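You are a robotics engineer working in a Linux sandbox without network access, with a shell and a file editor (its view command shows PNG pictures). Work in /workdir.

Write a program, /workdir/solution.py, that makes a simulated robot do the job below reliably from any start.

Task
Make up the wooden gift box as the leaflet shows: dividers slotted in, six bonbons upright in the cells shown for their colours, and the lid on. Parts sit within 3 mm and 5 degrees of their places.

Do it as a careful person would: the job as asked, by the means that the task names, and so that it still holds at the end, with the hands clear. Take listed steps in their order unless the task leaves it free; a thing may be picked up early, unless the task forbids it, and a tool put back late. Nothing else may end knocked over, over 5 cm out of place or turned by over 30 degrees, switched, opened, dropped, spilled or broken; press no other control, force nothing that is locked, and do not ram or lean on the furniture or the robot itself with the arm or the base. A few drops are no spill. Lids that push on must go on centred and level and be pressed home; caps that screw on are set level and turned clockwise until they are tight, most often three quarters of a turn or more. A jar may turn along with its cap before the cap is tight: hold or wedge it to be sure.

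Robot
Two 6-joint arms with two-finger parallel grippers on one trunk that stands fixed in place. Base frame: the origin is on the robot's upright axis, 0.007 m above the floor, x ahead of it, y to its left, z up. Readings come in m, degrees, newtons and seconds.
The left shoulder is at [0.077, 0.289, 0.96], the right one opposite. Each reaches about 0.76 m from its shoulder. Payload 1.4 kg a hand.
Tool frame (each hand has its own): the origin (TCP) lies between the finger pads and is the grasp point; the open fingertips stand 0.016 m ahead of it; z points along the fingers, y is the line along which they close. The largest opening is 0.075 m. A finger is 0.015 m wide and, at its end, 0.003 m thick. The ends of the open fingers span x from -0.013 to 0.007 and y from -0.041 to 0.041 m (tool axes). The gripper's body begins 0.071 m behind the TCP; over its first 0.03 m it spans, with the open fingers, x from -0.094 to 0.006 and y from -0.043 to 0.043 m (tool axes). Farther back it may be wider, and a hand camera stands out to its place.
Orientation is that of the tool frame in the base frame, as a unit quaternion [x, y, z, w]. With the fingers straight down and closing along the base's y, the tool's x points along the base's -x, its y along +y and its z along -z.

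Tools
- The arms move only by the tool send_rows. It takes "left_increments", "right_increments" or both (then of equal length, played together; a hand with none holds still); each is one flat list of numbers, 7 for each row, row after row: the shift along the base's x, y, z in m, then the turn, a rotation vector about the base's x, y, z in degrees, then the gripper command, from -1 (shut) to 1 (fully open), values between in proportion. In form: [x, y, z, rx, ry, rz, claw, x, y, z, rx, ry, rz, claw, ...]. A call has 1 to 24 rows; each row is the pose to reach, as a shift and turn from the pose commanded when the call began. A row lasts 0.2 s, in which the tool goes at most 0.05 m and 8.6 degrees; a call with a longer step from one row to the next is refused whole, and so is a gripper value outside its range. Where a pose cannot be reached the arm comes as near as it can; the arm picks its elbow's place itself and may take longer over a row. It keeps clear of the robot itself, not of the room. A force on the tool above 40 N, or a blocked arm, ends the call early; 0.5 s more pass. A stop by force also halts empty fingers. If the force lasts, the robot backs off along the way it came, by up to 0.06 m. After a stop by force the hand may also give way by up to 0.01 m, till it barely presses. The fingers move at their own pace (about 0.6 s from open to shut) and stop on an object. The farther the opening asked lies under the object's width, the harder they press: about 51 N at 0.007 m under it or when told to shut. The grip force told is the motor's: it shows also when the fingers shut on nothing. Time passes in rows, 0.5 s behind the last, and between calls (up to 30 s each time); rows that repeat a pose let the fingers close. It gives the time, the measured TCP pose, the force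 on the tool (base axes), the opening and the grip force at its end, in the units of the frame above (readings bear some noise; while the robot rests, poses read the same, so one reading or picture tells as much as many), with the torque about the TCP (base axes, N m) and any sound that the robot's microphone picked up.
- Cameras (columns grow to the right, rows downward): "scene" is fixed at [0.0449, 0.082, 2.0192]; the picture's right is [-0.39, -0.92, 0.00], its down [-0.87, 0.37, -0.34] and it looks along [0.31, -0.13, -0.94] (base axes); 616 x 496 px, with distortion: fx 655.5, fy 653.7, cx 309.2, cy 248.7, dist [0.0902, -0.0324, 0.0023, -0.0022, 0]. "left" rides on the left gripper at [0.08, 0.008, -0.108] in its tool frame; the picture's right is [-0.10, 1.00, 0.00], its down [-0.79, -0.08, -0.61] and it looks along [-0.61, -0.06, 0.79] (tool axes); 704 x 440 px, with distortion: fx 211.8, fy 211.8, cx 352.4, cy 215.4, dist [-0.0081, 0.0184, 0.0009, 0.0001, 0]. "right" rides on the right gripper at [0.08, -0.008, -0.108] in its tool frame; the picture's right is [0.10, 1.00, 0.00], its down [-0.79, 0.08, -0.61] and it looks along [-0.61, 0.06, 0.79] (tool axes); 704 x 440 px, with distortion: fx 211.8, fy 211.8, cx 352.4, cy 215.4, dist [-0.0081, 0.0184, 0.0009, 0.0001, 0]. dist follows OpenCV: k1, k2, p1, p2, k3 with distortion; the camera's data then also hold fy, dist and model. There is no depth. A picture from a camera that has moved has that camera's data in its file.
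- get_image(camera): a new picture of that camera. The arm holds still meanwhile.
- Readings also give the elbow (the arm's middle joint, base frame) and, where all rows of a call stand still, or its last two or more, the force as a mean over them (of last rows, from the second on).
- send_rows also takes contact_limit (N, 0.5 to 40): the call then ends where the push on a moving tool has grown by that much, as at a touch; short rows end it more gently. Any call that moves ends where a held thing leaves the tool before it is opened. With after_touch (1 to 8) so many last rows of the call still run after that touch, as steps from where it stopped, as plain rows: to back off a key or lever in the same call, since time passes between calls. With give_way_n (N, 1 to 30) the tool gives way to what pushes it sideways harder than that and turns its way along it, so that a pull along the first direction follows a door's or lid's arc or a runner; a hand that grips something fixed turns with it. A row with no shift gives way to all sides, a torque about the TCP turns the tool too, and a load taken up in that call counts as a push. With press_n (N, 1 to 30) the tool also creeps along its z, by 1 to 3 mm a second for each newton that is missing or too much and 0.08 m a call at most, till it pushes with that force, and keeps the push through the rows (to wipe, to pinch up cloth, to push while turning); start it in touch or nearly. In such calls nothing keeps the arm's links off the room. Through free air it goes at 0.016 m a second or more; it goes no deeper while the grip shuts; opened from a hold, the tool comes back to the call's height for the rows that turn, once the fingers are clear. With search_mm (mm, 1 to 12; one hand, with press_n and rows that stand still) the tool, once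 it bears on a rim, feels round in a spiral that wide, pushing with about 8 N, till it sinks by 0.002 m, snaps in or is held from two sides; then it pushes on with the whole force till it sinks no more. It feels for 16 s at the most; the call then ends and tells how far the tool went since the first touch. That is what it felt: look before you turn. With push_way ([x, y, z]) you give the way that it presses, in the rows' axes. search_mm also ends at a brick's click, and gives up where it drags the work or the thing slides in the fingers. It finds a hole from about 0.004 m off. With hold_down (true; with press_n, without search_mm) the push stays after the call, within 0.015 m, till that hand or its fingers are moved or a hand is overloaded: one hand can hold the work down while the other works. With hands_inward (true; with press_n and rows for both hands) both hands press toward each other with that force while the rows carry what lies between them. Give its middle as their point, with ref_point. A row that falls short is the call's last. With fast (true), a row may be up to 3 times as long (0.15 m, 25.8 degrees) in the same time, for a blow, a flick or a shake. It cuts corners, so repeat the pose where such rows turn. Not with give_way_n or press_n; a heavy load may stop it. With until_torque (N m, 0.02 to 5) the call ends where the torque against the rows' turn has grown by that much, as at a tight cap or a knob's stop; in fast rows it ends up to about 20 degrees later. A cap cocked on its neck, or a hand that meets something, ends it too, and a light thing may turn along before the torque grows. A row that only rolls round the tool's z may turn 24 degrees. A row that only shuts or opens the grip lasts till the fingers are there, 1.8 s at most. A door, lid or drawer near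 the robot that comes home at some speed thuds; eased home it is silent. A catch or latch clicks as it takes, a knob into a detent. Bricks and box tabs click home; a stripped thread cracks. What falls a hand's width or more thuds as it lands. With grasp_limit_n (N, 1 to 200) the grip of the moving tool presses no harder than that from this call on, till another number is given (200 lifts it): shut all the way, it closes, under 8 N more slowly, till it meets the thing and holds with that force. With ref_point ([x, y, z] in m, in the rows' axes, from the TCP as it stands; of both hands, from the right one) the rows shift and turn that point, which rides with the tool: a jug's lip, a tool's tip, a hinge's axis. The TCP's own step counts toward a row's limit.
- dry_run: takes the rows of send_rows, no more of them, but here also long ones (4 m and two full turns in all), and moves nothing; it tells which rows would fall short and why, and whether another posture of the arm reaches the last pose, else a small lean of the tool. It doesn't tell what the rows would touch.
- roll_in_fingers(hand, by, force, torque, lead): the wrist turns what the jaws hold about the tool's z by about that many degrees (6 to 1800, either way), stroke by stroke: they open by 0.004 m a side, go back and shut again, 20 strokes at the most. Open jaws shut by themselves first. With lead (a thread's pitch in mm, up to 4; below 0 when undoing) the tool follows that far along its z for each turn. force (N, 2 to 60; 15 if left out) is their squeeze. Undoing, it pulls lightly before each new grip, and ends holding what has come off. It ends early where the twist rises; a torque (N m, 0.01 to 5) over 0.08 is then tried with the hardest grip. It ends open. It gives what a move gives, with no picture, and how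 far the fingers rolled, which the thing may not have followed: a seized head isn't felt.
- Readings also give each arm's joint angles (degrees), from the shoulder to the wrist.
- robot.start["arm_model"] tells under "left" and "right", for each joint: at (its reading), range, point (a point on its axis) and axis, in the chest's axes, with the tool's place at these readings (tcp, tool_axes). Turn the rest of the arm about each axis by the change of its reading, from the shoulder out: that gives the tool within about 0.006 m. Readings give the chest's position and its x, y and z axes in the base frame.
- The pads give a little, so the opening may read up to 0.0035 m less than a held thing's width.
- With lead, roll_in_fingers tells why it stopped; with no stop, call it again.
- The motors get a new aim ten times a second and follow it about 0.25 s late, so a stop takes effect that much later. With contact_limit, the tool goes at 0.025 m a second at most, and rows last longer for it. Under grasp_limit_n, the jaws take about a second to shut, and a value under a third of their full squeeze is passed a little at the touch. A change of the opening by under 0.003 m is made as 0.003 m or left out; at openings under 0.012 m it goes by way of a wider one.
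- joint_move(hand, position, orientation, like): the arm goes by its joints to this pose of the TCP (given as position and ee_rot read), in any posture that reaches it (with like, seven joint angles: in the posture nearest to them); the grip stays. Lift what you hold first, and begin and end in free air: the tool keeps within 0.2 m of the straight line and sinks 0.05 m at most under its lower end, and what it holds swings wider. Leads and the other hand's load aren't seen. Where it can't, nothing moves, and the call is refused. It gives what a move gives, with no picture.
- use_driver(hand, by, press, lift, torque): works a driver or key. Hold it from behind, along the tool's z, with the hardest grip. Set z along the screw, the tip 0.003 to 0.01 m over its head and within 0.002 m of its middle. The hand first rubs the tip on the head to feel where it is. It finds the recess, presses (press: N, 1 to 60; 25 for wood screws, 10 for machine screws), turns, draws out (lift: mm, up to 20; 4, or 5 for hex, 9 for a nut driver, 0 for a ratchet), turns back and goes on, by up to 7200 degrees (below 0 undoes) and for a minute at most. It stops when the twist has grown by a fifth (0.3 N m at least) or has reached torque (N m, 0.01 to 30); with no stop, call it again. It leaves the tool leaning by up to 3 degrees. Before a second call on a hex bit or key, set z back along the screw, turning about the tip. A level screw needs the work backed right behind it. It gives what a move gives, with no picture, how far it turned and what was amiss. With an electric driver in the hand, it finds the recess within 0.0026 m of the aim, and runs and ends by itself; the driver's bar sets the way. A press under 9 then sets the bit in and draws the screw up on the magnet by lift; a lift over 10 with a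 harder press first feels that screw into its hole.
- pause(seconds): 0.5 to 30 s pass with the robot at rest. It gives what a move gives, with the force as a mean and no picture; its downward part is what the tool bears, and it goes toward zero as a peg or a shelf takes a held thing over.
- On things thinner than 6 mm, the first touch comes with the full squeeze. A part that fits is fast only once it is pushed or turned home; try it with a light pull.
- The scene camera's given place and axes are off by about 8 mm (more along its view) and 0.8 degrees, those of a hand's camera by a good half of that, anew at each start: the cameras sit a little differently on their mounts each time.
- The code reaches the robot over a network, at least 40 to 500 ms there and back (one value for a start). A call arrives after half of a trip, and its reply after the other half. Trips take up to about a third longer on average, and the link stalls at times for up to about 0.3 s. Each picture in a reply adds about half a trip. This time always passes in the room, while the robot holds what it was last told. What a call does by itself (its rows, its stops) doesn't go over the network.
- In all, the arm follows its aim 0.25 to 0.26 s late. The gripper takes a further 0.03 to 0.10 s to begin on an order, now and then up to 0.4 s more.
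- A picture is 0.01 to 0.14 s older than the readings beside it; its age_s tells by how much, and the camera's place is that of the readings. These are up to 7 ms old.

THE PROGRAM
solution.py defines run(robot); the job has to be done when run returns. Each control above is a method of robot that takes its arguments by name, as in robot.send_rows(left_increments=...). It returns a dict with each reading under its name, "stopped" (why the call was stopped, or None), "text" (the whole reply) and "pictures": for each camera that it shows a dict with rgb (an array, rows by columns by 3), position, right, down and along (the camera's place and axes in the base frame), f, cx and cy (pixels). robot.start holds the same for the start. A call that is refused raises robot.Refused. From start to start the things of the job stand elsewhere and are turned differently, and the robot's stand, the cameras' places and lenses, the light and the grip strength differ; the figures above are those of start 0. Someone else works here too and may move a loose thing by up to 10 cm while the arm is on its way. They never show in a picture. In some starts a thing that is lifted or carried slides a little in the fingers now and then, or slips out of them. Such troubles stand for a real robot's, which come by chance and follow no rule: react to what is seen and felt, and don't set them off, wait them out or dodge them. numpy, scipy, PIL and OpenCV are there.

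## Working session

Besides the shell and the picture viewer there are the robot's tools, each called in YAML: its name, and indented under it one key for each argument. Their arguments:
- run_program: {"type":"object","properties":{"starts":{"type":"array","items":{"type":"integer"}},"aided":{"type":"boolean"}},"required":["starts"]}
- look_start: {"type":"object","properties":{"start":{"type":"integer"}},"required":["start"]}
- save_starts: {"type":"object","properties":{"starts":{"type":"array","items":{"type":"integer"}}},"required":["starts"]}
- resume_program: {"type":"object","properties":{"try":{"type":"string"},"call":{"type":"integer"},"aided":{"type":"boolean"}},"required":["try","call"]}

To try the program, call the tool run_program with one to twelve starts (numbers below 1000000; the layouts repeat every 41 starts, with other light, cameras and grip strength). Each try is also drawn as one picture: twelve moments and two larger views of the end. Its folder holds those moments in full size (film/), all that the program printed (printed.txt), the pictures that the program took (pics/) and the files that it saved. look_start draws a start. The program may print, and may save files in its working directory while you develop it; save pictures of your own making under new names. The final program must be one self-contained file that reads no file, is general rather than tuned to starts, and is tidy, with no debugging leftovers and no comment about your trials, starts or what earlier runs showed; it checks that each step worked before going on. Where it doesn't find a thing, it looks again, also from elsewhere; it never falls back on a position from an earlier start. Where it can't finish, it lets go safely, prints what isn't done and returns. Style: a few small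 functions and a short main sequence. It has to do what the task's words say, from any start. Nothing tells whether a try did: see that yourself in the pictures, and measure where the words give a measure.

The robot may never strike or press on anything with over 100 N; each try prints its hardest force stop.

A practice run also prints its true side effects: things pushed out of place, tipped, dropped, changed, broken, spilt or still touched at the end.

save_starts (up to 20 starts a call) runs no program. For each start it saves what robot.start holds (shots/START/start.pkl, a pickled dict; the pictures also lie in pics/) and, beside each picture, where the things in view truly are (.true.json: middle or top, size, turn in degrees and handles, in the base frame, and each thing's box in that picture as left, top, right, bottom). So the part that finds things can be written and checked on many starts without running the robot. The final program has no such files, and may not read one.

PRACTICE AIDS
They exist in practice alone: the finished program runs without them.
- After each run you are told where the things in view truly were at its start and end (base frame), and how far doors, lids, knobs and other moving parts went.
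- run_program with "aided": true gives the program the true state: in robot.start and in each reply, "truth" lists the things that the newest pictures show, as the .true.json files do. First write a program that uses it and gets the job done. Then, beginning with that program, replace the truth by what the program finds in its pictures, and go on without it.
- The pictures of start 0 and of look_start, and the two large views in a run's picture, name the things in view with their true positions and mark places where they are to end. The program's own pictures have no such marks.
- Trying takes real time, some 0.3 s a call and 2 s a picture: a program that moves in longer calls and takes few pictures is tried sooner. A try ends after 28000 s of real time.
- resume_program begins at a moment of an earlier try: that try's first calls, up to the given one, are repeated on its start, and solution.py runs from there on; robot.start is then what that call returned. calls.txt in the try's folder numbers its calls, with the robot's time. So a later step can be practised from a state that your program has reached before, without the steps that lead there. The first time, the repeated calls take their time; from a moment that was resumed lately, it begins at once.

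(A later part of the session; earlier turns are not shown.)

```bash
cd /workdir && ls && wc -l src/*.py dev/* 2>/dev/null | tail -40 && cat src/a_geom.py src/b_shapes.py
```

```text
dev
pics
runs
shots
solution.py
src
start0
tmp
   49 src/e_things.py
  114 src/f_bench.py
  173 src/g_steps.py
   28 src/h_main.py
    9 dev/ed.py
    1 dev/mk.sh
    2 dev/o
   45 dev/rp.py
   33 dev/t1.py
   25 dev/t10.py
   29 dev/t11.py
   32 dev/t12.py
   32 dev/t13.py
   20 dev/t14.py
   10 dev/t15.py
   27 dev/t16.py
   23 dev/t17.py
   15 dev/t18.py
   16 dev/t19.py
    7 dev/t2.py
   11 dev/t20.py
   16 dev/t21.py
    9 dev/t22.py
    4 dev/t23.py
   23 dev/t3.py
   20 dev/t4.py
   15 dev/t5.py
   36 dev/t6.py
   37 dev/t7.py
    9 dev/t8.py
   19 dev/t9.py
   74 dev/tail.py
   21 dev/u.py
  137 dev/v0.py
   19 dev/x1.py
   31 dev/x2.py
   42 dev/x3.py
    9 dev/x4.py
   32 dev/xlib.py
 1857 total
"""Make up the bonbon gift box: dividers in, six bonbons in their cells, lid on.

Lengths are in mm, angles in degrees, and a pose is a 4 x 4 matrix. The arms' readings are too
rough for these fits, so each part is steered by the hand's camera: the outlines of the part, of
the box and of the fingers are fitted to its pictures.
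"""
from collections import namedtuple
from contextlib import suppress
from copy import copy
from functools import cached_property
from itertools import product

import cv2
import numpy as np
from numpy.linalg import inv, norm
from scipy.optimize import least_squares
from scipy.spatial.transform import Rotation


class Trouble(Exception):
    """A step did not go as planned."""


# ------------------------------------------------------------------------------------- poses

def pose(position, axes=np.eye(3)):
    position = np.asarray(position, float)
    result = np.zeros(position.shape[:-1] + (4, 4))
    result[..., :3, :3], result[..., :3, 3], result[..., 3, 3] = axes, position, 1
    return result


def displaced(offsets):
    """The poses for rows of three shifts and a rotation vector."""
    offsets = np.array(offsets, float)
    return pose(offsets[..., :3], Rotation.from_rotvec(offsets[..., 3:], degrees=True).as_matrix())


def offsets_of(frame):
    return np.r_[frame[:3, 3], Rotation.from_matrix(frame[:3, :3]).as_rotvec(degrees=True)]


def shift(x=0, y=0, z=0):
    return pose([x, y, z])


def turn(x=0, y=0, z=0, about=(0, 0, 0)):
    return displaced([*about, x, y, z]) @ pose(-np.array(about))


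def moved(frames, points):
    return np.asarray(points, float) @ frames[..., :3, :3].swapaxes(-1, -2) + frames[..., None, :3, 3]


def heading(frame):
    return np.degrees(np.arctan2(-frame[0, 1], frame[1, 1]))


def lean(frame):
    return np.degrees(np.arccos(np.clip(frame[2, 2], -1, 1)))


def levelled(frame):
    return pose(frame[:3, 3]) @ turn(z=heading(frame))


def wrapped(angle):
    return (angle + 180) % 360 - 180


def dot(a, b):
    return (a * b).sum(-1, keepdims=True)


def unit(vectors):
    return vectors / (norm(vectors, axis=-1, keepdims=True) + 1e-9)


def grid(*ranges):
    return np.stack(np.meshgrid(*ranges, indexing="ij"), -1).reshape(-1, len(ranges)).astype(float)


# ------------------------------------------------------------------------------------ shapes

# Brightness, red over green and green over blue (logarithms, less those of the green table
# top), each with its tolerance.
COLOURS = {
    "table": ((0.0, 0.0, 0.0), (0.8, 0.16, 0.15)),
    "wood": ((0.55, 0.40, 0.24), (1.0, 0.16, 0.34)),
    "slat": ((0.0, 0.68, 0.58), (0.9, 0.20, 0.60)),
    "ribbon": ((-0.1, 1.45, 0.25), (0.8, 0.50, 0.50)),
    "brown": ((-0.7, 0.75, 0.28), (0.7, 0.36, 0.42)),
    "green": ((0.15, 0.04, 0.90), (0.7, 0.17, 0.50)),
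    "orange": ((0.45, 0.75, 1.15), (0.6, 0.20, 0.40)),
    "pink": ((0.3, 0.80, -0.28), (0.75, 0.35, 0.22)),
    "purple": ((-0.35, 0.80, -1.0), (0.8, 0.50, 0.55)),
    "white": ((0.6, 0.29, -0.07), (0.6, 0.12, 0.12)),
}
RIM, FLOOR = 40.0, 5.0              # heights in the box
CELL_X, CELL_Y = 44.4, 22.45        # middle of a corner cell
LONG, SHORT, SLAT = 67.5, 42.9, 18.0    # half lengths and height of the dividers
PLUG, LID_TOP = 7.5, 12.5           # heights on the lid
TIP = 16.0                          # from the tool's origin to the fingertips
RACK_SLOTS = [shift(x, 0, 12) @ turn(z=90) for x in (-40, 0, 40)]


def ring(x, y, z):
    corners = [(-x, -y, z), (x, -y, z), (x, y, z), (-x, y, z)]
    return [(corners[i - 1], corners[i]) for i in range(4)]


def cuboid(x, y, low, high):
    posts = [((a, b, low), (a, b, high)) for a in (-x, x) for b in (-y, y)]
    return ring(x, y, low) + ring(x, y, high) + posts


def along(edges, step=2.5, least=4):
    """Points spread over the edges, and the direction of the edge at each."""
    points, ways = [], []
    for start, end in np.array(edges, float):
        count = max(least, int(norm(end - start) / step))
        points.append(np.linspace(start, end, count + 2)[1:-1])
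        ways.append(np.tile((end - start) / norm(end - start), (count, 1)))
    return np.vstack(points), np.vstack(ways)


def dots(edges):
    return along(edges, step=16, least=3)[0]


class Solid:
    """A thing made of blocks: its edges, and the spots that show (+) or lack (-) a colour.

    Its frame lies in the middle of its underside, x along its length and z up.
    """

    def __init__(self, blocks, edges, spots, headings=np.arange(0, 180, 12)):
        self.blocks, self.edges = np.array(blocks, float), np.array(edges, float)
        self.spots, self.headings = spots, headings
        self.points, self.ways = along(edges)

    def hides(self, points, eye):
        """Which of the points lie behind this thing, as seen from the eye."""
        rays = (eye - points)[:, None] + 1e-9
        low = (self.blocks.min(1) + 0.1 - points[:, None]) / rays
        high = (self.blocks.max(1) - 0.1 - points[:, None]) / rays
        enters, leaves = np.minimum(low, high).max(2), np.maximum(low, high).min(2)
        return (np.maximum(enters, 0) < leaves).any(1)

    def outline(self, eye):
        shown = ~self.hides(self.points, eye)
        return self.points[shown], self.ways[shown]

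    def hulls(self, eye):
        return [grid(*block.T) for block in self.blocks]


def circle(radius, height, count):
    angles = np.linspace(0, 2 * np.pi, count, endpoint=False)
    return np.c_[radius * np.cos(angles), radius * np.sin(angles), [height] * count]


class Dome:
    """A bonbon: a flattened ball in a brown paper cup, which only a brown one is not told from."""

    headings = np.zeros(1)

    def __init__(self, colour):
        profile = [(14.15 * np.cos(a), 14.8 + 9.95 * np.sin(a)) for a in np.linspace(0, 1.5, 12)]
        profile += [(14.4, 8.5)] + [(12.5, 0.5)] * (colour == "brown")
        self.points = np.vstack([circle(radius, height, 48) for radius, height in profile])
        self.spots = [(colour, np.vstack([circle(11, 14, 12), circle(4, 14, 4)]), 1),
                      (colour, circle(22, 14, 12), -1)]

    def outline(self, eye):
        rays = (self.points - eye) @ np.linalg.svd([eye])[2].T
        hull = cv2.convexHull(np.float32(rays[:, 1:] / rays[:, :1]), returnPoints=False).ravel()
        corners, following = self.points[hull], self.points[np.roll(hull, 1)]
        return (corners + following) / 2, unit(following - corners)

    def hulls(self, eye):
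        return [np.vstack([self.points, circle(12.5, 0, 24)])]


def box_shape():
    walls = [[(-72, s * 43.4, 0), (72, s * 50.4, RIM)] for s in (-1, 1)]
    walls += [[(s * 64.8, -50.4, 0), (s * 72, 50.4, RIM)] for s in (-1, 1)]
    grooves = [((s * 64.8, y, RIM), (s * 72, y, RIM)) for s in (-1, 1) for y in (-3.7, 3.7)]
    spots = [("wood", dots(ring(68.4, 46.9, RIM)), 1),
             ("wood", dots(ring(78, 56, RIM) + ring(78, 56, 0)), -1),
             ("ribbon", grid([-8, 8], [-35, -20, 20, 35], [RIM]), -0.5)]
    return Solid(walls + [[(-72, -50.4, 0), (72, 50.4, FLOOR)]],
                 cuboid(72, 50.4, 0.5, RIM) + ring(64.8, 43.4, RIM) + grooves, spots)


def lid_shape():
    blocks = [[(-72, -50.4, PLUG), (72, 50.4, LID_TOP)], [(-23.6, -6.6, LID_TOP), (23.6, 6.6, 28)]]
    ribbon = [((x, -50.4, LID_TOP), (x, 50.4, LID_TOP)) for x in (-17.9, 17.9)]
    spots = [("wood", grid([-66, -48, -30, 30, 48, 66], [-45, -22, 22, 45], [LID_TOP]), 1),
             ("ribbon", grid([-9, 9], [-45, -30, 30, 45], [LID_TOP]), 1),
             ("wood", dots(ring(80, 58, LID_TOP)), -1)]
    return Solid(blocks, cuboid(72, 50.4, PLUG, LID_TOP) + cuboid(23.6, 6.6, LID_TOP, 28) + ribbon,
                 spots)


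def divider_shape(half, notches=()):
    marks = [((x + side, -1.5, SLAT), (x + side, 1.5, SLAT)) for x in notches for side in (-3.4, 3.4)]
    spots = [("slat", dots([((-half, 0, z), (half, 0, z)) for z in (12, 17)]), 1),
             ("slat", dots(ring(half + 10, 12, 12)), -1)]
    return Solid([[(-half, -1.5, 0), (half, 1.5, SLAT)]], cuboid(half, 1.5, 0, SLAT) + marks, spots)


def rack_shape(dividers):
    """The rack together with these (shape, pose in the rack) dividers."""
    blocks, edges = [[(-55, -25, 0), (55, 25, 17.8)]], cuboid(55, 25, 0.3, 17.8)
    inside, outside = [], []
    for shape, slot in dividers:
        blocks.append(moved(slot, shape.blocks[0]))
        edges += [moved(slot, edge) for edge in shape.edges]
        inside.append(moved(slot, shape.spots[0][1]))
        outside.append(moved(slot, shape.spots[1][1]))
    spots = [("slat", np.vstack(inside), 1), ("slat", np.vstack(outside), -0.5),
             ("table", dots(ring(50, 20, 17.8)), -0.7), ("table", dots(ring(66, 36, 9)), 0.4)]
    return Solid(blocks, edges, spots, headings=np.arange(0, 360, 10))


def finger_corners(opening, side):
    """The corners of a finger's outline in the tool frame: down its back, up its outer side."""
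    corners = np.array([(-33.7, 0.9, -16.1), (-6.7, 0, TIP), (6, 0, TIP), (6, 2.7, TIP),
                        (6.2, 7.4, -11.3), (6.1, 15.7, -31.1)])
    return (corners + [0, opening / 2, 0]) * [1, side, 1]


def gripper_hulls(opening):
    """What the gripper hides from its camera, as convex pieces in the tool frame."""
    hulls = [grid([-94, 6], [-52, 52], [-71, -88]), grid([-60, 6], [-60, 60], [-59, -71])]
    for side in (-1, 1):
        corners = finger_corners(max(opening, 0), side)
        root = np.array([(-68, 0, -60), (6, 0, -60), (6, 26, -48), (6, 27, -66)]) + [0, opening / 2, 0]
        hulls += [corners[:5], np.vstack([corners[[0, 2, 4, 5]], root * [1, side, 1]])]
    return hulls


BOX, LID = box_shape(), lid_shape()
```

```bash
cd /workdir && cat src/c_vision.py
```

```text
# ------------------------------------------------------------------------------------ seeing


def camera_pose(picture):
    axes = np.c_[picture["right"], picture["down"], picture["along"]]
    return pose(np.array(picture["position"]) * 1000, Rotation.from_matrix(axes).as_matrix())


def blurred(image, sigma):
    return cv2.GaussianBlur(image, (0, 0), sigma)


def sample(image, pixels, method=cv2.INTER_LINEAR):
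    """The image's values at these places; zero outside it."""
    flat = pixels.reshape(-1, pixels.shape[-2], 2).astype(np.float32)
    parts = [cv2.remap(image, flat[i:i + 30000], None, method) for i in range(0, len(flat), 30000)]
    return np.concatenate(parts).reshape(pixels.shape[:-1] + image.shape[2:])


def tones_of(rgb):
    red, green, blue = cv2.split(np.log(blurred(np.float32(rgb), 1) + 12))
    return np.dstack([(red + green) / 2, red - green, green - blue])


def table_tone(pictures):
    """How this camera shows the green table top; other colours are measured against it."""
    some = np.vstack([tones_of(picture["rgb"])[::3, ::3].reshape(-1, 3) for picture in pictures])
    some = some[(some[:, 0] > 3.7) & (some[:, 2] > -0.1) & (some[:, 2] < 0.5)]
    return np.median(some[some[:, 1] < np.percentile(some[:, 1], 4) + 0.14], 0)


class View:
    """A picture, the pose of its camera, and which of its pixels nothing known covers."""

    def __init__(self, picture, camera, cast=0):
        self.picture, self.camera, self.cast = picture, camera, cast
        self.rgb = picture["rgb"].astype(np.float32)
        red, green, blue = cv2.split(self.rgb + 12)
        self.layers = np.dstack([self.rgb, 50 * np.log(2 * red / (green + blue))])
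        self.clear = np.zeros(self.rgb.shape[:2], np.float32)
        self.clear[4:-4, 4:-4] = 1
        self.colour_maps = {}

    def pixels(self, frames, points):
        seen = moved(inv(self.camera) @ frames, points)
        depth = np.maximum(seen[..., 2], 1)
        x, y = np.clip(seen[..., 0] / depth, -4, 4), np.clip(seen[..., 1] / depth, -4, 4)
        lens, r = self.picture, x * x + y * y
        k1, k2, p1, p2, k3 = lens.get("dist", np.zeros(5))
        within = np.minimum(r, 4)
        gain = 1 + within * (k1 + within * (k2 + within * k3))
        u = x * gain + 2 * p1 * x * y + p2 * (r + 2 * x * x)
        v = y * gain + 2 * p2 * x * y + p1 * (r + 2 * y * y)
        return np.stack([u * lens["f"] + lens["cx"], v * lens.get("fy", lens["f"]) + lens["cy"]], -1)

    def eye(self, frame):
        return (inv(frame) @ self.camera)[:3, 3]

    def without(self, frame, hulls):
        """This view, less what these convex pieces of a thing at that pose hide."""
        view = copy(self)
        view.clear, view.colour_maps = self.clear.copy(), {}
        for points in hulls:
            polygon = cv2.convexHull(self.pixels(frame, points).round().astype(np.int32))
            cv2.fillConvexPoly(view.clear, polygon, 0)
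            cv2.polylines(view.clear, [polygon], True, 0, 4)
        return view

    def shows(self, pixels):
        return sample(self.clear, pixels) > 0.9

    @cached_property
    def tones(self):
        return np.minimum(tones_of(self.rgb) - self.cast, np.float32([9, 1.5, 1.2]))

    def colour(self, name):
        """From 1 where a pixel has this colour to -1 where it has not; 0 where it is covered."""
        if name not in self.colour_maps:
            middle, spread = np.float32(COLOURS[name])
            distance = (((self.tones - middle) / spread) ** 2).sum(2)
            self.colour_maps[name] = (2 / (1 + distance ** 3) - 1) * self.clear
        return self.colour_maps[name]

    @cached_property
    def edge_field(self):
        """Strength and direction of the picture's edges, as products of the gradient."""
        smooth = blurred(self.layers, 0.8)
        dx, dy = cv2.Sobel(smooth, -1, 1, 0) / 8, cv2.Sobel(smooth, -1, 0, 1) / 8
        field = np.dstack([(dx * dx).sum(2), 2 * (dx * dy).sum(2), (dy * dy).sum(2)])
        return field / (field[..., :1] + field[..., 2:] + 100)

    def project(self, shape, frame):
        """The shape's visible outline: points, their pixels, and the normals in the picture."""
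        points, ways = shape.outline(self.eye(frame))
        pixels = self.pixels(frame, points)
        run = self.pixels(frame, points + ways) - pixels
        normals = run[:, ::-1] * [1, -1] / (norm(run, axis=1, keepdims=True) + 1e-9)
        shown = self.shows(pixels)
        if shown.sum() < max(12, len(shown) / 6):
            raise Trouble("too little of it is in view")
        return points[shown], pixels[shown], normals[shown]

    def edges_near(self, pixels, normals, reach):
        """How far along each normal the likeliest edge lies, and how strong it is."""
        steps = np.arange(-reach - 1.5, reach + 1.6, 0.5)
        lines = pixels[:, None] + steps[:, None] * normals[:, None]
        beside = (normals[:, ::-1] * [1, -1])[:, None]
        profile = sum(sample(self.layers, lines + k * beside, cv2.INTER_CUBIC) for k in (-1, 0, 1)) / 3
        slope = norm(profile[:, 2:] - profile[:, :-2], axis=2)
        before, here, after, steps = slope[:, :-2], slope[:, 1:-1], slope[:, 2:], steps[2:-2]
        peaks = here * ((here >= before) & (here > after) & self.shows(lines[:, 2:-2]))
        best = np.arange(len(peaks)), (peaks * np.exp(-(steps / reach) ** 2)).argmax(1)
        bend = np.minimum(before[best] - 2 * here[best] + after[best], -1e-3)
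        return steps[best[1]] + np.clip((before[best] - after[best]) / bend, -1, 1) / 4, peaks[best]


def colour_score(view, shape, frames):
    """How well the colours suit the shape at each of these poses, from -1 to 1."""
    total = sum(weight * sample(view.colour(colour), view.pixels(frames, points)).mean(-1)
                for colour, points, weight in shape.spots)
    return total / sum(abs(weight) for _, _, weight in shape.spots)


def colour_share(view, shape, frame):
    """The share of the shape's visible surface that has its main colour."""
    colour, points, _ = shape.spots[0]
    pixels = view.pixels(frame, points)
    return (sample(view.colour(colour), pixels) > 0).sum() / max(view.shows(pixels).sum(), 1)


def fit(view, shape, guess, freedom, reaches=(5, 3, 2, 1.5), pivot=np.eye(4)):
    """Pull the shape's outline onto the picture's edges: its pose and the share that matches.

    The freedom tells how far it may lie from the guess, along and about the pivot's axes.
    """
    def frames(offsets):
        return guess @ pivot @ displaced(offsets) @ inv(pivot)

    offsets, stiffness = np.zeros(6), 1 / np.square(freedom, dtype=float)
    for reach in reaches:
        points, pixels, normals = view.project(shape, frames(offsets))
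        gaps, strength = view.edges_near(pixels, normals, reach)
        nudged = view.pixels(frames(offsets + 0.01 * np.eye(6)), points)
        slopes = ((nudged - pixels) * normals).sum(2).T / 0.01
        trust, step = np.clip((strength - 4) / 25, 0, 1), np.zeros(6)
        for scale in (reach / 2, reach / 3, reach / 4, reach / 5):
            weights = trust / (1 + ((gaps - slopes @ step) / scale) ** 2) * 4
            step = np.linalg.solve(slopes.T * weights @ slopes + np.diag(stiffness),
                                   slopes.T * weights @ gaps - stiffness * offsets)
        offsets += step
    return frames(offsets), np.mean((abs(gaps - slopes @ step) < 0.7) & (strength > 6))


def home_in(view, shape, guess):
    """The pose near the guess that colours and edges support best, found on ever finer grids."""
    turning = len(shape.headings) > 1
    for step, count in ((6, 4), (2, 2)):
        points, _, normals = view.project(shape, guess)
        points, (nx, ny) = points[::2], normals[::2].T
        eye = view.eye(guess)
        pixel = norm(eye) / view.picture["f"]
        across = np.arange(-count, count + 1) * step * min(pixel, 1.0)
        turns = np.arange(-2, 3) * step / 2 if turning else [0]
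        offsets = grid(across, across, np.array([-1, 0, 1]) * step * 0.008, [0], [0], turns)
        offsets[:, :3] = offsets[:, :3] * [1, 1, 0] + offsets[:, 2:3] * eye
        frames = guess @ displaced(offsets)
        field = blurred(view.edge_field * view.clear[..., None], step / 2 / max(pixel, 1))
        field = sample(field, view.pixels(frames, points))
        edges = (field * np.c_[nx * nx, nx * ny, ny * ny]).sum(2).mean(1)
        guess = frames[(2 * edges + colour_score(view, shape, frames)).argmax()]
    return guess


def sweep(view, shape, rest):
    """The likeliest poses of the shape anywhere on the table, lying as `rest` does."""
    ahead, aside = np.arange(150, 820, 7), np.arange(-520, 620, 7)
    places = grid(ahead, aside, [0])
    colour, points, _ = shape.spots[0]
    pixels = view.pixels(shift(z=moved(rest, points)[:, 2].mean()), places)
    near = cv2.dilate(view.colour(colour), np.ones((3, 3)))
    hits = np.uint8(sample(near, pixels.reshape(len(ahead), len(aside), 2)) > 0)
    size = 2 * int(norm(points[:, :2], axis=1).min() / 7) + 1
    places = places[cv2.dilate(hits, np.ones((size, size))).ravel() > 0]
    if not len(places):
        return []
    frames = np.concatenate([pose(places) @ turn(z=angle) @ rest for angle in shape.headings])
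    scores = np.concatenate([colour_score(view, shape, frames[i:i + 4000])
                             for i in range(0, len(frames), 4000)])
    found = []
    while len(found) < 3 and scores.max() > 0.25:
        found.append(frames[scores.argmax()])
        apart = norm(frames[:, :2, 3] - found[-1][:2, 3], axis=1)
        scores[(apart < 20) & (frames[:, :3, 0] @ found[-1][:3, 0] > 0.8)] = -1
    return found


def best_match(view, shape, guesses, freedom):
    """The best pose that any of the guesses leads to and its quality; no pose if none is sound."""
    best, best_quality = None, 0.55
    for guess, rough in product(guesses, (False, True)):
        with suppress(Trouble):
            frame, quality = fit(view, shape, home_in(view, shape, guess) if rough else guess, freedom)
            sound = abs(frame[2, 3] - guess[2, 3]) < 3 * freedom[2] + 0.02 * norm(view.eye(guess))
            sound &= lean(inv(guess) @ frame) < 4 + 2 * freedom[3]
            sound &= colour_share(view, shape, frame) > 0.4 or quality > 0.8 and isinstance(shape, Solid)
            if sound and quality > best_quality + 0.02:
                best, best_quality = frame, quality
    return best, best_quality


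def find_mount(pictures, listed, opening):
    """Where the camera truly sits on its hand, from the dark fingers in its pictures."""
    view = View({**pictures[0], "rgb": np.max([p["rgb"] for p in pictures], 0)}, listed)
    chains = [finger_corners(opening, side)[::side] for side in (-1, 1)]
    fingers = Solid([[(0, 0, 90), (1, 1, 91)]], [e for c in chains for e in zip(c, c[1:])], [])
    fingers.points, fingers.ways = along(fingers.edges, least=10)
    points, _, normals = view.project(fingers, np.eye(4))
    frames = pose(grid(*[np.arange(-13.5, 14, 1.5)] * 3))
    pixels, light = view.pixels(frames, points), np.log(blurred(view.rgb[..., 1], 1) + 10)
    contrast = sample(light, pixels + 2 * normals) - sample(light, pixels - 2 * normals)
    guess = frames[np.minimum(contrast, 0.6).mean(1).argmax()]
    tool, quality = fit(view, fingers, guess, (5, 5, 5, 0.3, 0.3, 0.3), (3, 2, 1.5))
    if quality < 0.7:
        raise Trouble("a hand's camera does not show its fingers clearly")
    return inv(tool) @ listed
```

```bash
cd /workdir && cat src/d_arm.py src/e_things.py
```

```text
# -------------------------------------------------------------------------------------- arms

UP = np.array([0.0, 0, 1])
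DOWN = turn(y=180)


def hand_pose(x, y, z, yaw=0, tilt=0):
    """The tool pose whose fingertips reach down to this point, turned and leaning back."""
    height = z + 6 * abs(np.sin(np.radians(tilt)))
    return shift(x, y, height) @ turn(z=yaw) @ turn(y=-tilt) @ DOWN @ shift(z=-TIP)


def posture(side, tools):
    """A point on each of the arm's six joint axes, and those axes, at these tool poses."""
    x, z = tools[..., :3, 0], tools[..., :3, 2]
    wrist = tools[..., :3, 3] - 43.8 * x - 166.2 * z
    foot = np.broadcast_to([60.0, 300 * side, 960], wrist.shape)
    out = unit((wrist - foot) * [1, 1, 0])
    across = np.cross(UP, out)
    down = unit(z - dot(z, across) * across)
    shoulder, cuff = foot + 20 * out, wrist - 74 * down
    way = unit(cuff - shoulder)
    span = dot(cuff - shoulder, way)
    ahead = np.minimum((span ** 2 + 264 ** 2 - 252.2 ** 2) / (2 * span), 264)
    elbow = shoulder + ahead * way + np.sqrt(264 ** 2 - ahead ** 2) * np.cross(way, across)
    return ([foot, shoulder, elbow, cuff, wrist, wrist],
            [np.cross(out, across), across, across, across, np.cross(down, across), z])


def slack(side, tools):
    """How far these tool poses lie inside the arm's limits, in mm or degrees."""
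    (_, shoulder, elbow, cuff, _, _), (_, across, _, _, _, z) = posture(side, tools)
    down = unit(z - dot(z, across) * across)
    bend = np.arccos(np.clip(dot(unit(cuff - elbow), down), -1, 1))
    roll = np.arctan2(dot(tools[..., :3, 0], across), dot(tools[..., :3, 1], across))
    camera = moved(tools, [(80, 0, -108)])[..., 0]
    return np.concatenate([510 - norm(cuff - shoulder, axis=-1, keepdims=True), camera - 180,
                           99 - np.degrees(bend), 112 - abs(np.degrees(roll))], -1).min(-1)


def skewing(side, tools, errors):
    """The motion of the tool that these errors of the joints' angles make."""
    motion = np.eye(4)
    for point, axis, error in zip(*posture(side, tools), errors):
        motion = motion @ displaced(np.concatenate([point, axis * error], -1)) @ pose(-point)
    return motion


def eased(count):
    return (1 - np.cos(np.linspace(0, np.pi, int(np.ceil(count * np.pi / 2)) + 2)[1:])) / 2


def straight(start, end, step):
    """Poses from start to end, setting off and arriving gently, at most `step` apart."""
    change = offsets_of(inv(start) @ end)
    shares = eased(max(norm(change[:3]) / step, norm(change[3:]) / min(step / 2, 7)))
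    return list(start @ displaced(shares[:, None] * change))


def swing(side, start, end):
    """Poses from start to end that turn the hand the way round that its wrist allows."""
    def values(tool):
        across = posture(side, tool)[1][1]
        facing = np.degrees(np.arctan2(-across[0], across[1]))
        yaw, *rest = Rotation.from_matrix((tool @ DOWN)[:3, :3]).as_euler("ZYX", degrees=True)
        return np.r_[tool[:3, 3], facing + wrapped(yaw - facing), rest]

    change = values(end) - values(start)
    rows = values(start) + eased(max(norm(change[:3]) / 40, abs(change[3:]).sum() / 7))[:, None] * change
    return list(pose(rows[:, :3], Rotation.from_euler("ZYX", rows[:, 3:], degrees=True).as_matrix()) @ DOWN)


class Hand:
    """One arm with its gripper and camera."""

    def __init__(self, robot, name, side):
        self.robot, self.name, self.side = robot, name, side
        self.errors, self.cast, self.claw = np.zeros(6), 0, 1.0
        self.held, self.hold, self.grasp = None, None, None
        self.note(robot.start)
        self.command, self.sag = self.reading, np.zeros(3)
        self.mount = inv(self.reading) @ camera_pose(robot.start["pictures"][name])

    def note(self, reply):
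        axes = Rotation.from_quat(reply[self.name + "_ee_rot"]).as_matrix()
        self.reading = pose(np.array(reply[self.name + "_position"]) * 1000, axes)
        self.opening = reply[self.name + "_gripper_width"] * 1000

    @property
    def tool(self):
        return skewing(self.side, self.reading, self.errors) @ self.reading

    def follow(self, path, **limits):
        """Take the tool through these poses, allowing for the joints' errors and their sag."""
        aims = path = np.array(path)
        for _ in range(4):
            aims = inv(skewing(self.side, aims, self.errors)) @ path
        for some in np.array_split(pose(-self.sag) @ aims, (len(aims) + 23) // 24):
            turns = Rotation.from_matrix((some @ inv(self.command))[:, :3, :3]).as_rotvec(degrees=True)
            rows = np.c_[(some - self.command)[:, :3, 3] / 1000, turns, [self.claw] * len(some)]
            reply = self.robot.send_rows(**{self.name + "_increments": rows.ravel().tolist()}, **limits)
            self.note(reply)
            self.command = self.reading if reply["stopped"] or "out of reach" in reply["text"] else some[-1]
            if reply["stopped"]:
                raise Trouble(f"the {self.name} hand was stopped: {reply['stopped']}")
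        self.sag += 0.2 * ((self.reading - self.command)[:3, 3] - self.sag)

    def glide(self, *targets, step=10, **limits):
        stops = [self.tool, *targets]
        self.follow([p for a, b in zip(stops, targets) for p in straight(a, b, step)] + stops[-1:], **limits)

    def travel(self, target, height):
        """Go to the target, with the tool no lower than this height on the way across."""
        start, end = (shift(z=max(0, height - p[2, 3])) @ p for p in (self.tool, target))
        self.follow(straight(self.tool, start, 15) + swing(self.side, start, end)
                    + straight(end, target, 15) + [target])

    def grip(self, opening, force=200):
        self.claw = min(opening / 37.5 - 1, 1)
        rows = {self.name + "_increments": [0, 0, 0, 0, 0, 0, self.claw] * 3}
        self.note(self.robot.send_rows(**rows, grasp_limit_n=force))

    def view(self, picture, reading):
        tool = skewing(self.side, reading, self.errors) @ reading
        return View(picture, tool @ self.mount, self.cast).without(tool, gripper_hulls(self.opening))

    def look(self):
        return self.view(self.robot.get_image(camera=self.name)["pictures"][self.name], self.reading)


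# ------------------------------------------------------------------------------------ things

Hold = namedtuple("Hold", "spot tool width cost")
Plan = namedtuple("Plan", "hand facing hold seat")


class Thing:
    """A thing of the job: where it was last seen, how to hold it, and its seat in the box."""

    def __init__(self, name, shape, holds=(), seat=None, insert=None, squeeze=200):
        self.name, self.shape, self.holds, self.seat = name, shape, holds, seat
        self.insert, self.squeeze = insert, squeeze
        self.round = isinstance(shape, Dome)
        self.pose, self.slot, self.done = None, None, False


def holds(place, yaw, width, best_tilt, tilts, cost=0):
    return [Hold(pose(place) @ shift(z=4) @ turn(z=yaw), hand_pose(*place, yaw, tilt), width,
                 cost + ((tilt - best_tilt) / 10) ** 2) for tilt in tilts]


def strain(hand, tools):
    """A cost that grows as these poses, and the way down to them, near the arm's limits."""
    room = np.minimum(slack(hand.side, tools), slack(hand.side, shift(z=45) @ tools))
    return np.where(room > 0, np.maximum(1 - room / 20, 0) ** 2 * 2, np.inf)


def plans(hands, thing, seats):
    """All ways to take the thing to these seats, each with its costs."""
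    facings = [turn(z=angle) for angle in range(0, 360, 15 if thing.round else 180)]
    for hand, hold in product(hands, thing.holds):
        costs = strain(hand, thing.pose @ facings @ hold.tool) + hold.cost
        costs += [abs(heading(thing.pose @ facing @ hold.tool)) / 200 for facing in facings]
        if costs.min() < np.inf:
            for angle in range(0, 360, 90 if thing.round else 180):
                tools = seats @ turn(z=angle) @ hold.tool
                yield (costs.min() + strain(hand, tools) - slack(hand.side, tools) / 500,
                       Plan(hand, facings[costs.argmin()], hold, turn(z=angle)))


def best_plan(hands, thing, seat):
    cost, plan = min(plans(hands, thing, seat), key=lambda way: way[0], default=(np.inf, None))
    return plan if cost < np.inf else None


def least_costs(hands, thing, seats):
    return np.min([np.full(len(seats), 100.0)] + [cost for cost, _ in plans(hands, thing, seats)], 0)
```

```bash
cd /workdir && cat src/f_bench.py
```

```text
# ------------------------------------------------------------------------------ the work place

# Where the left hand looks over the table from (x, y, z, yaw, tilt); the right one mirrors them.
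LOOKOUTS = [(320, 300, 930, -30, 5), (400, 200, 890, 25, 15), (440, 60, 890, -15, 20),
            (320, 40, 920, -45, 5), (290, 130, 920, 5, 0)]
PARKED = (300, 420, 930, 0, 5)
RESTING = (20, 20, 3, 0.7, 0.7, 10)
PATCHES = np.arange(150, 800, 5), np.arange(-450, 550, 5)


class Bench:
    """The hands, and what is known of the table and the things on it."""

    def __init__(self, robot, parts):
        self.hands = [Hand(robot, "left", 1), Hand(robot, "right", -1)]
        self.parts, self.table, self.bare = parts, 740.0, None
        self.box = Thing("box", BOX, [hold for y in (-46.9, 46.9)
                                      for hold in holds((0, y, RIM - 12), 0, 7, 20, range(0, 46, 5))])
        self.rack = Thing("rack", None)
        self.shape_rack()

    def shape_rack(self):
        stocked = [(part.shape, part.slot) for part in self.parts if part.slot is not None]
        if stocked:
            self.rack.shape = rack_shape(stocked)

    def go(self, hand, target):
        """Take the hand to the target above everything on the table, with the other one aside."""
        for other in self.hands:
            if other is not hand and norm((other.tool - station(other, PARKED))[:3, 3]) > 40:
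                other.travel(station(other, PARKED), self.table + 110)
        hand.travel(target, self.table + (90 if hand.held is self.box else 76))

    def find(self, view, thing):
        """Note where the view shows the thing; tells whether it does."""
        if thing.slot is not None:
            if not self.find(view, self.rack):
                return False
            slot = self.rack.pose @ thing.slot
            frame = fit(view, thing.shape, slot, (2, 0.3, 0.1, 0.5, 0.1, 0.3), (3, 2, 1.5))[0]
        else:
            guesses = [] if thing.pose is None else [levelled(thing.pose)]
            frame, quality = best_match(view, thing.shape, guesses, RESTING)
            if quality < 0.7:
                guesses += sweep(view, thing.shape, shift(z=self.table))
                frame, quality = best_match(view, thing.shape, guesses, RESTING)
            if frame is None:
                return False
        if thing.pose is not None and thing is not self.rack:
            turned = heading(inv(frame) @ thing.pose)
            frame = frame @ turn(z=turned if thing.round else 180 * round(turned / 180))
        thing.pose = frame
        return True


def station(hand, values):
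    return hand_pose(*np.multiply(values, [1, hand.side, 1, hand.side, 1]))


def calibrate(bench, sightings):
    """Find the joints' errors that make all views agree, with things level and on one table."""
    hands, things, readings, seen = map(np.array, zip(*sightings))
    flat = np.array([not thing.round for thing in things])

    def places(errors):
        frames = readings @ seen
        for hand, own in zip(bench.hands, errors.reshape(2, 6)):
            mine = hands == hand
            frames[mine] = skewing(hand.side, readings, own)[mine] @ frames[mine]
        return frames

    def misfit(errors):
        frames = places(errors)
        apart = [frames[things == thing, :3, 3] - np.median(frames[things == thing, :3, 3], 0)
                 for thing in dict.fromkeys(things)]
        return np.r_[np.vstack(apart).ravel() / 2.5, np.degrees(frames[flat, :2, 2]).ravel() / 0.7,
                     (frames[flat, 2, 3] - np.median(frames[flat, 2, 3])) / 2,
                     errors / np.tile([1, 1.5, 1.5, 3, 3, 3], 2)]

    errors = least_squares(misfit, np.zeros(12), loss="soft_l1").x
    for hand, own in zip(bench.hands, errors.reshape(2, 6)):
        hand.errors = own
    frames = places(errors)
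    bench.table = np.median(frames[flat, 2, 3])
    for thing in dict.fromkeys(things):
        own = frames[things == thing]
        thing.pose = levelled(min(own, key=lambda frame: norm(own - frame, axis=(1, 2)).sum()))


def survey(bench):
    """Look over the table with both hands: find the things, the bare top and the arms' errors."""
    shots, sightings = [], []
    for hand in bench.hands:
        for lookout in LOOKOUTS:
            bench.go(hand, station(hand, lookout))
            shots.append((hand, hand.reading, hand.look().picture))
        pictures = [shot[2] for shot in shots if shot[0] is hand]
        hand.mount, hand.cast = find_mount(pictures, hand.mount, hand.opening), table_tone(pictures)
    loose = [bench.box, bench.rack] + [p for p in bench.parts if p.slot is None and not p.done]
    for hand, reading, picture in shots:
        view = hand.view(picture, reading)
        for thing in loose:
            freedom = (20, 20, 12, 0.1, 0.1, 0.1) if thing.round else (20, 20, 12, 4, 4, 10)
            frame, quality = best_match(view, thing.shape, sweep(view, thing.shape, shift(z=bench.table)), freedom)
            if quality > (0.85 if thing.round else 0.75):
                sightings.append((hand, thing, reading, hand.mount @ inv(view.camera) @ frame))
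    if not any(sighting[1] is bench.box for sighting in sightings):
        raise Trouble("the box is nowhere to be seen")
    calibrate(bench, sightings)
    patches = grid(*PATCHES, [bench.table]).reshape(len(PATCHES[0]), -1, 3)
    views = [hand.view(picture, reading) for hand, reading, picture in shots]
    bench.bare = np.any([sample(v.colour("table"), v.pixels(np.eye(4), patches)) > 0.3 for v in views], 0)
```

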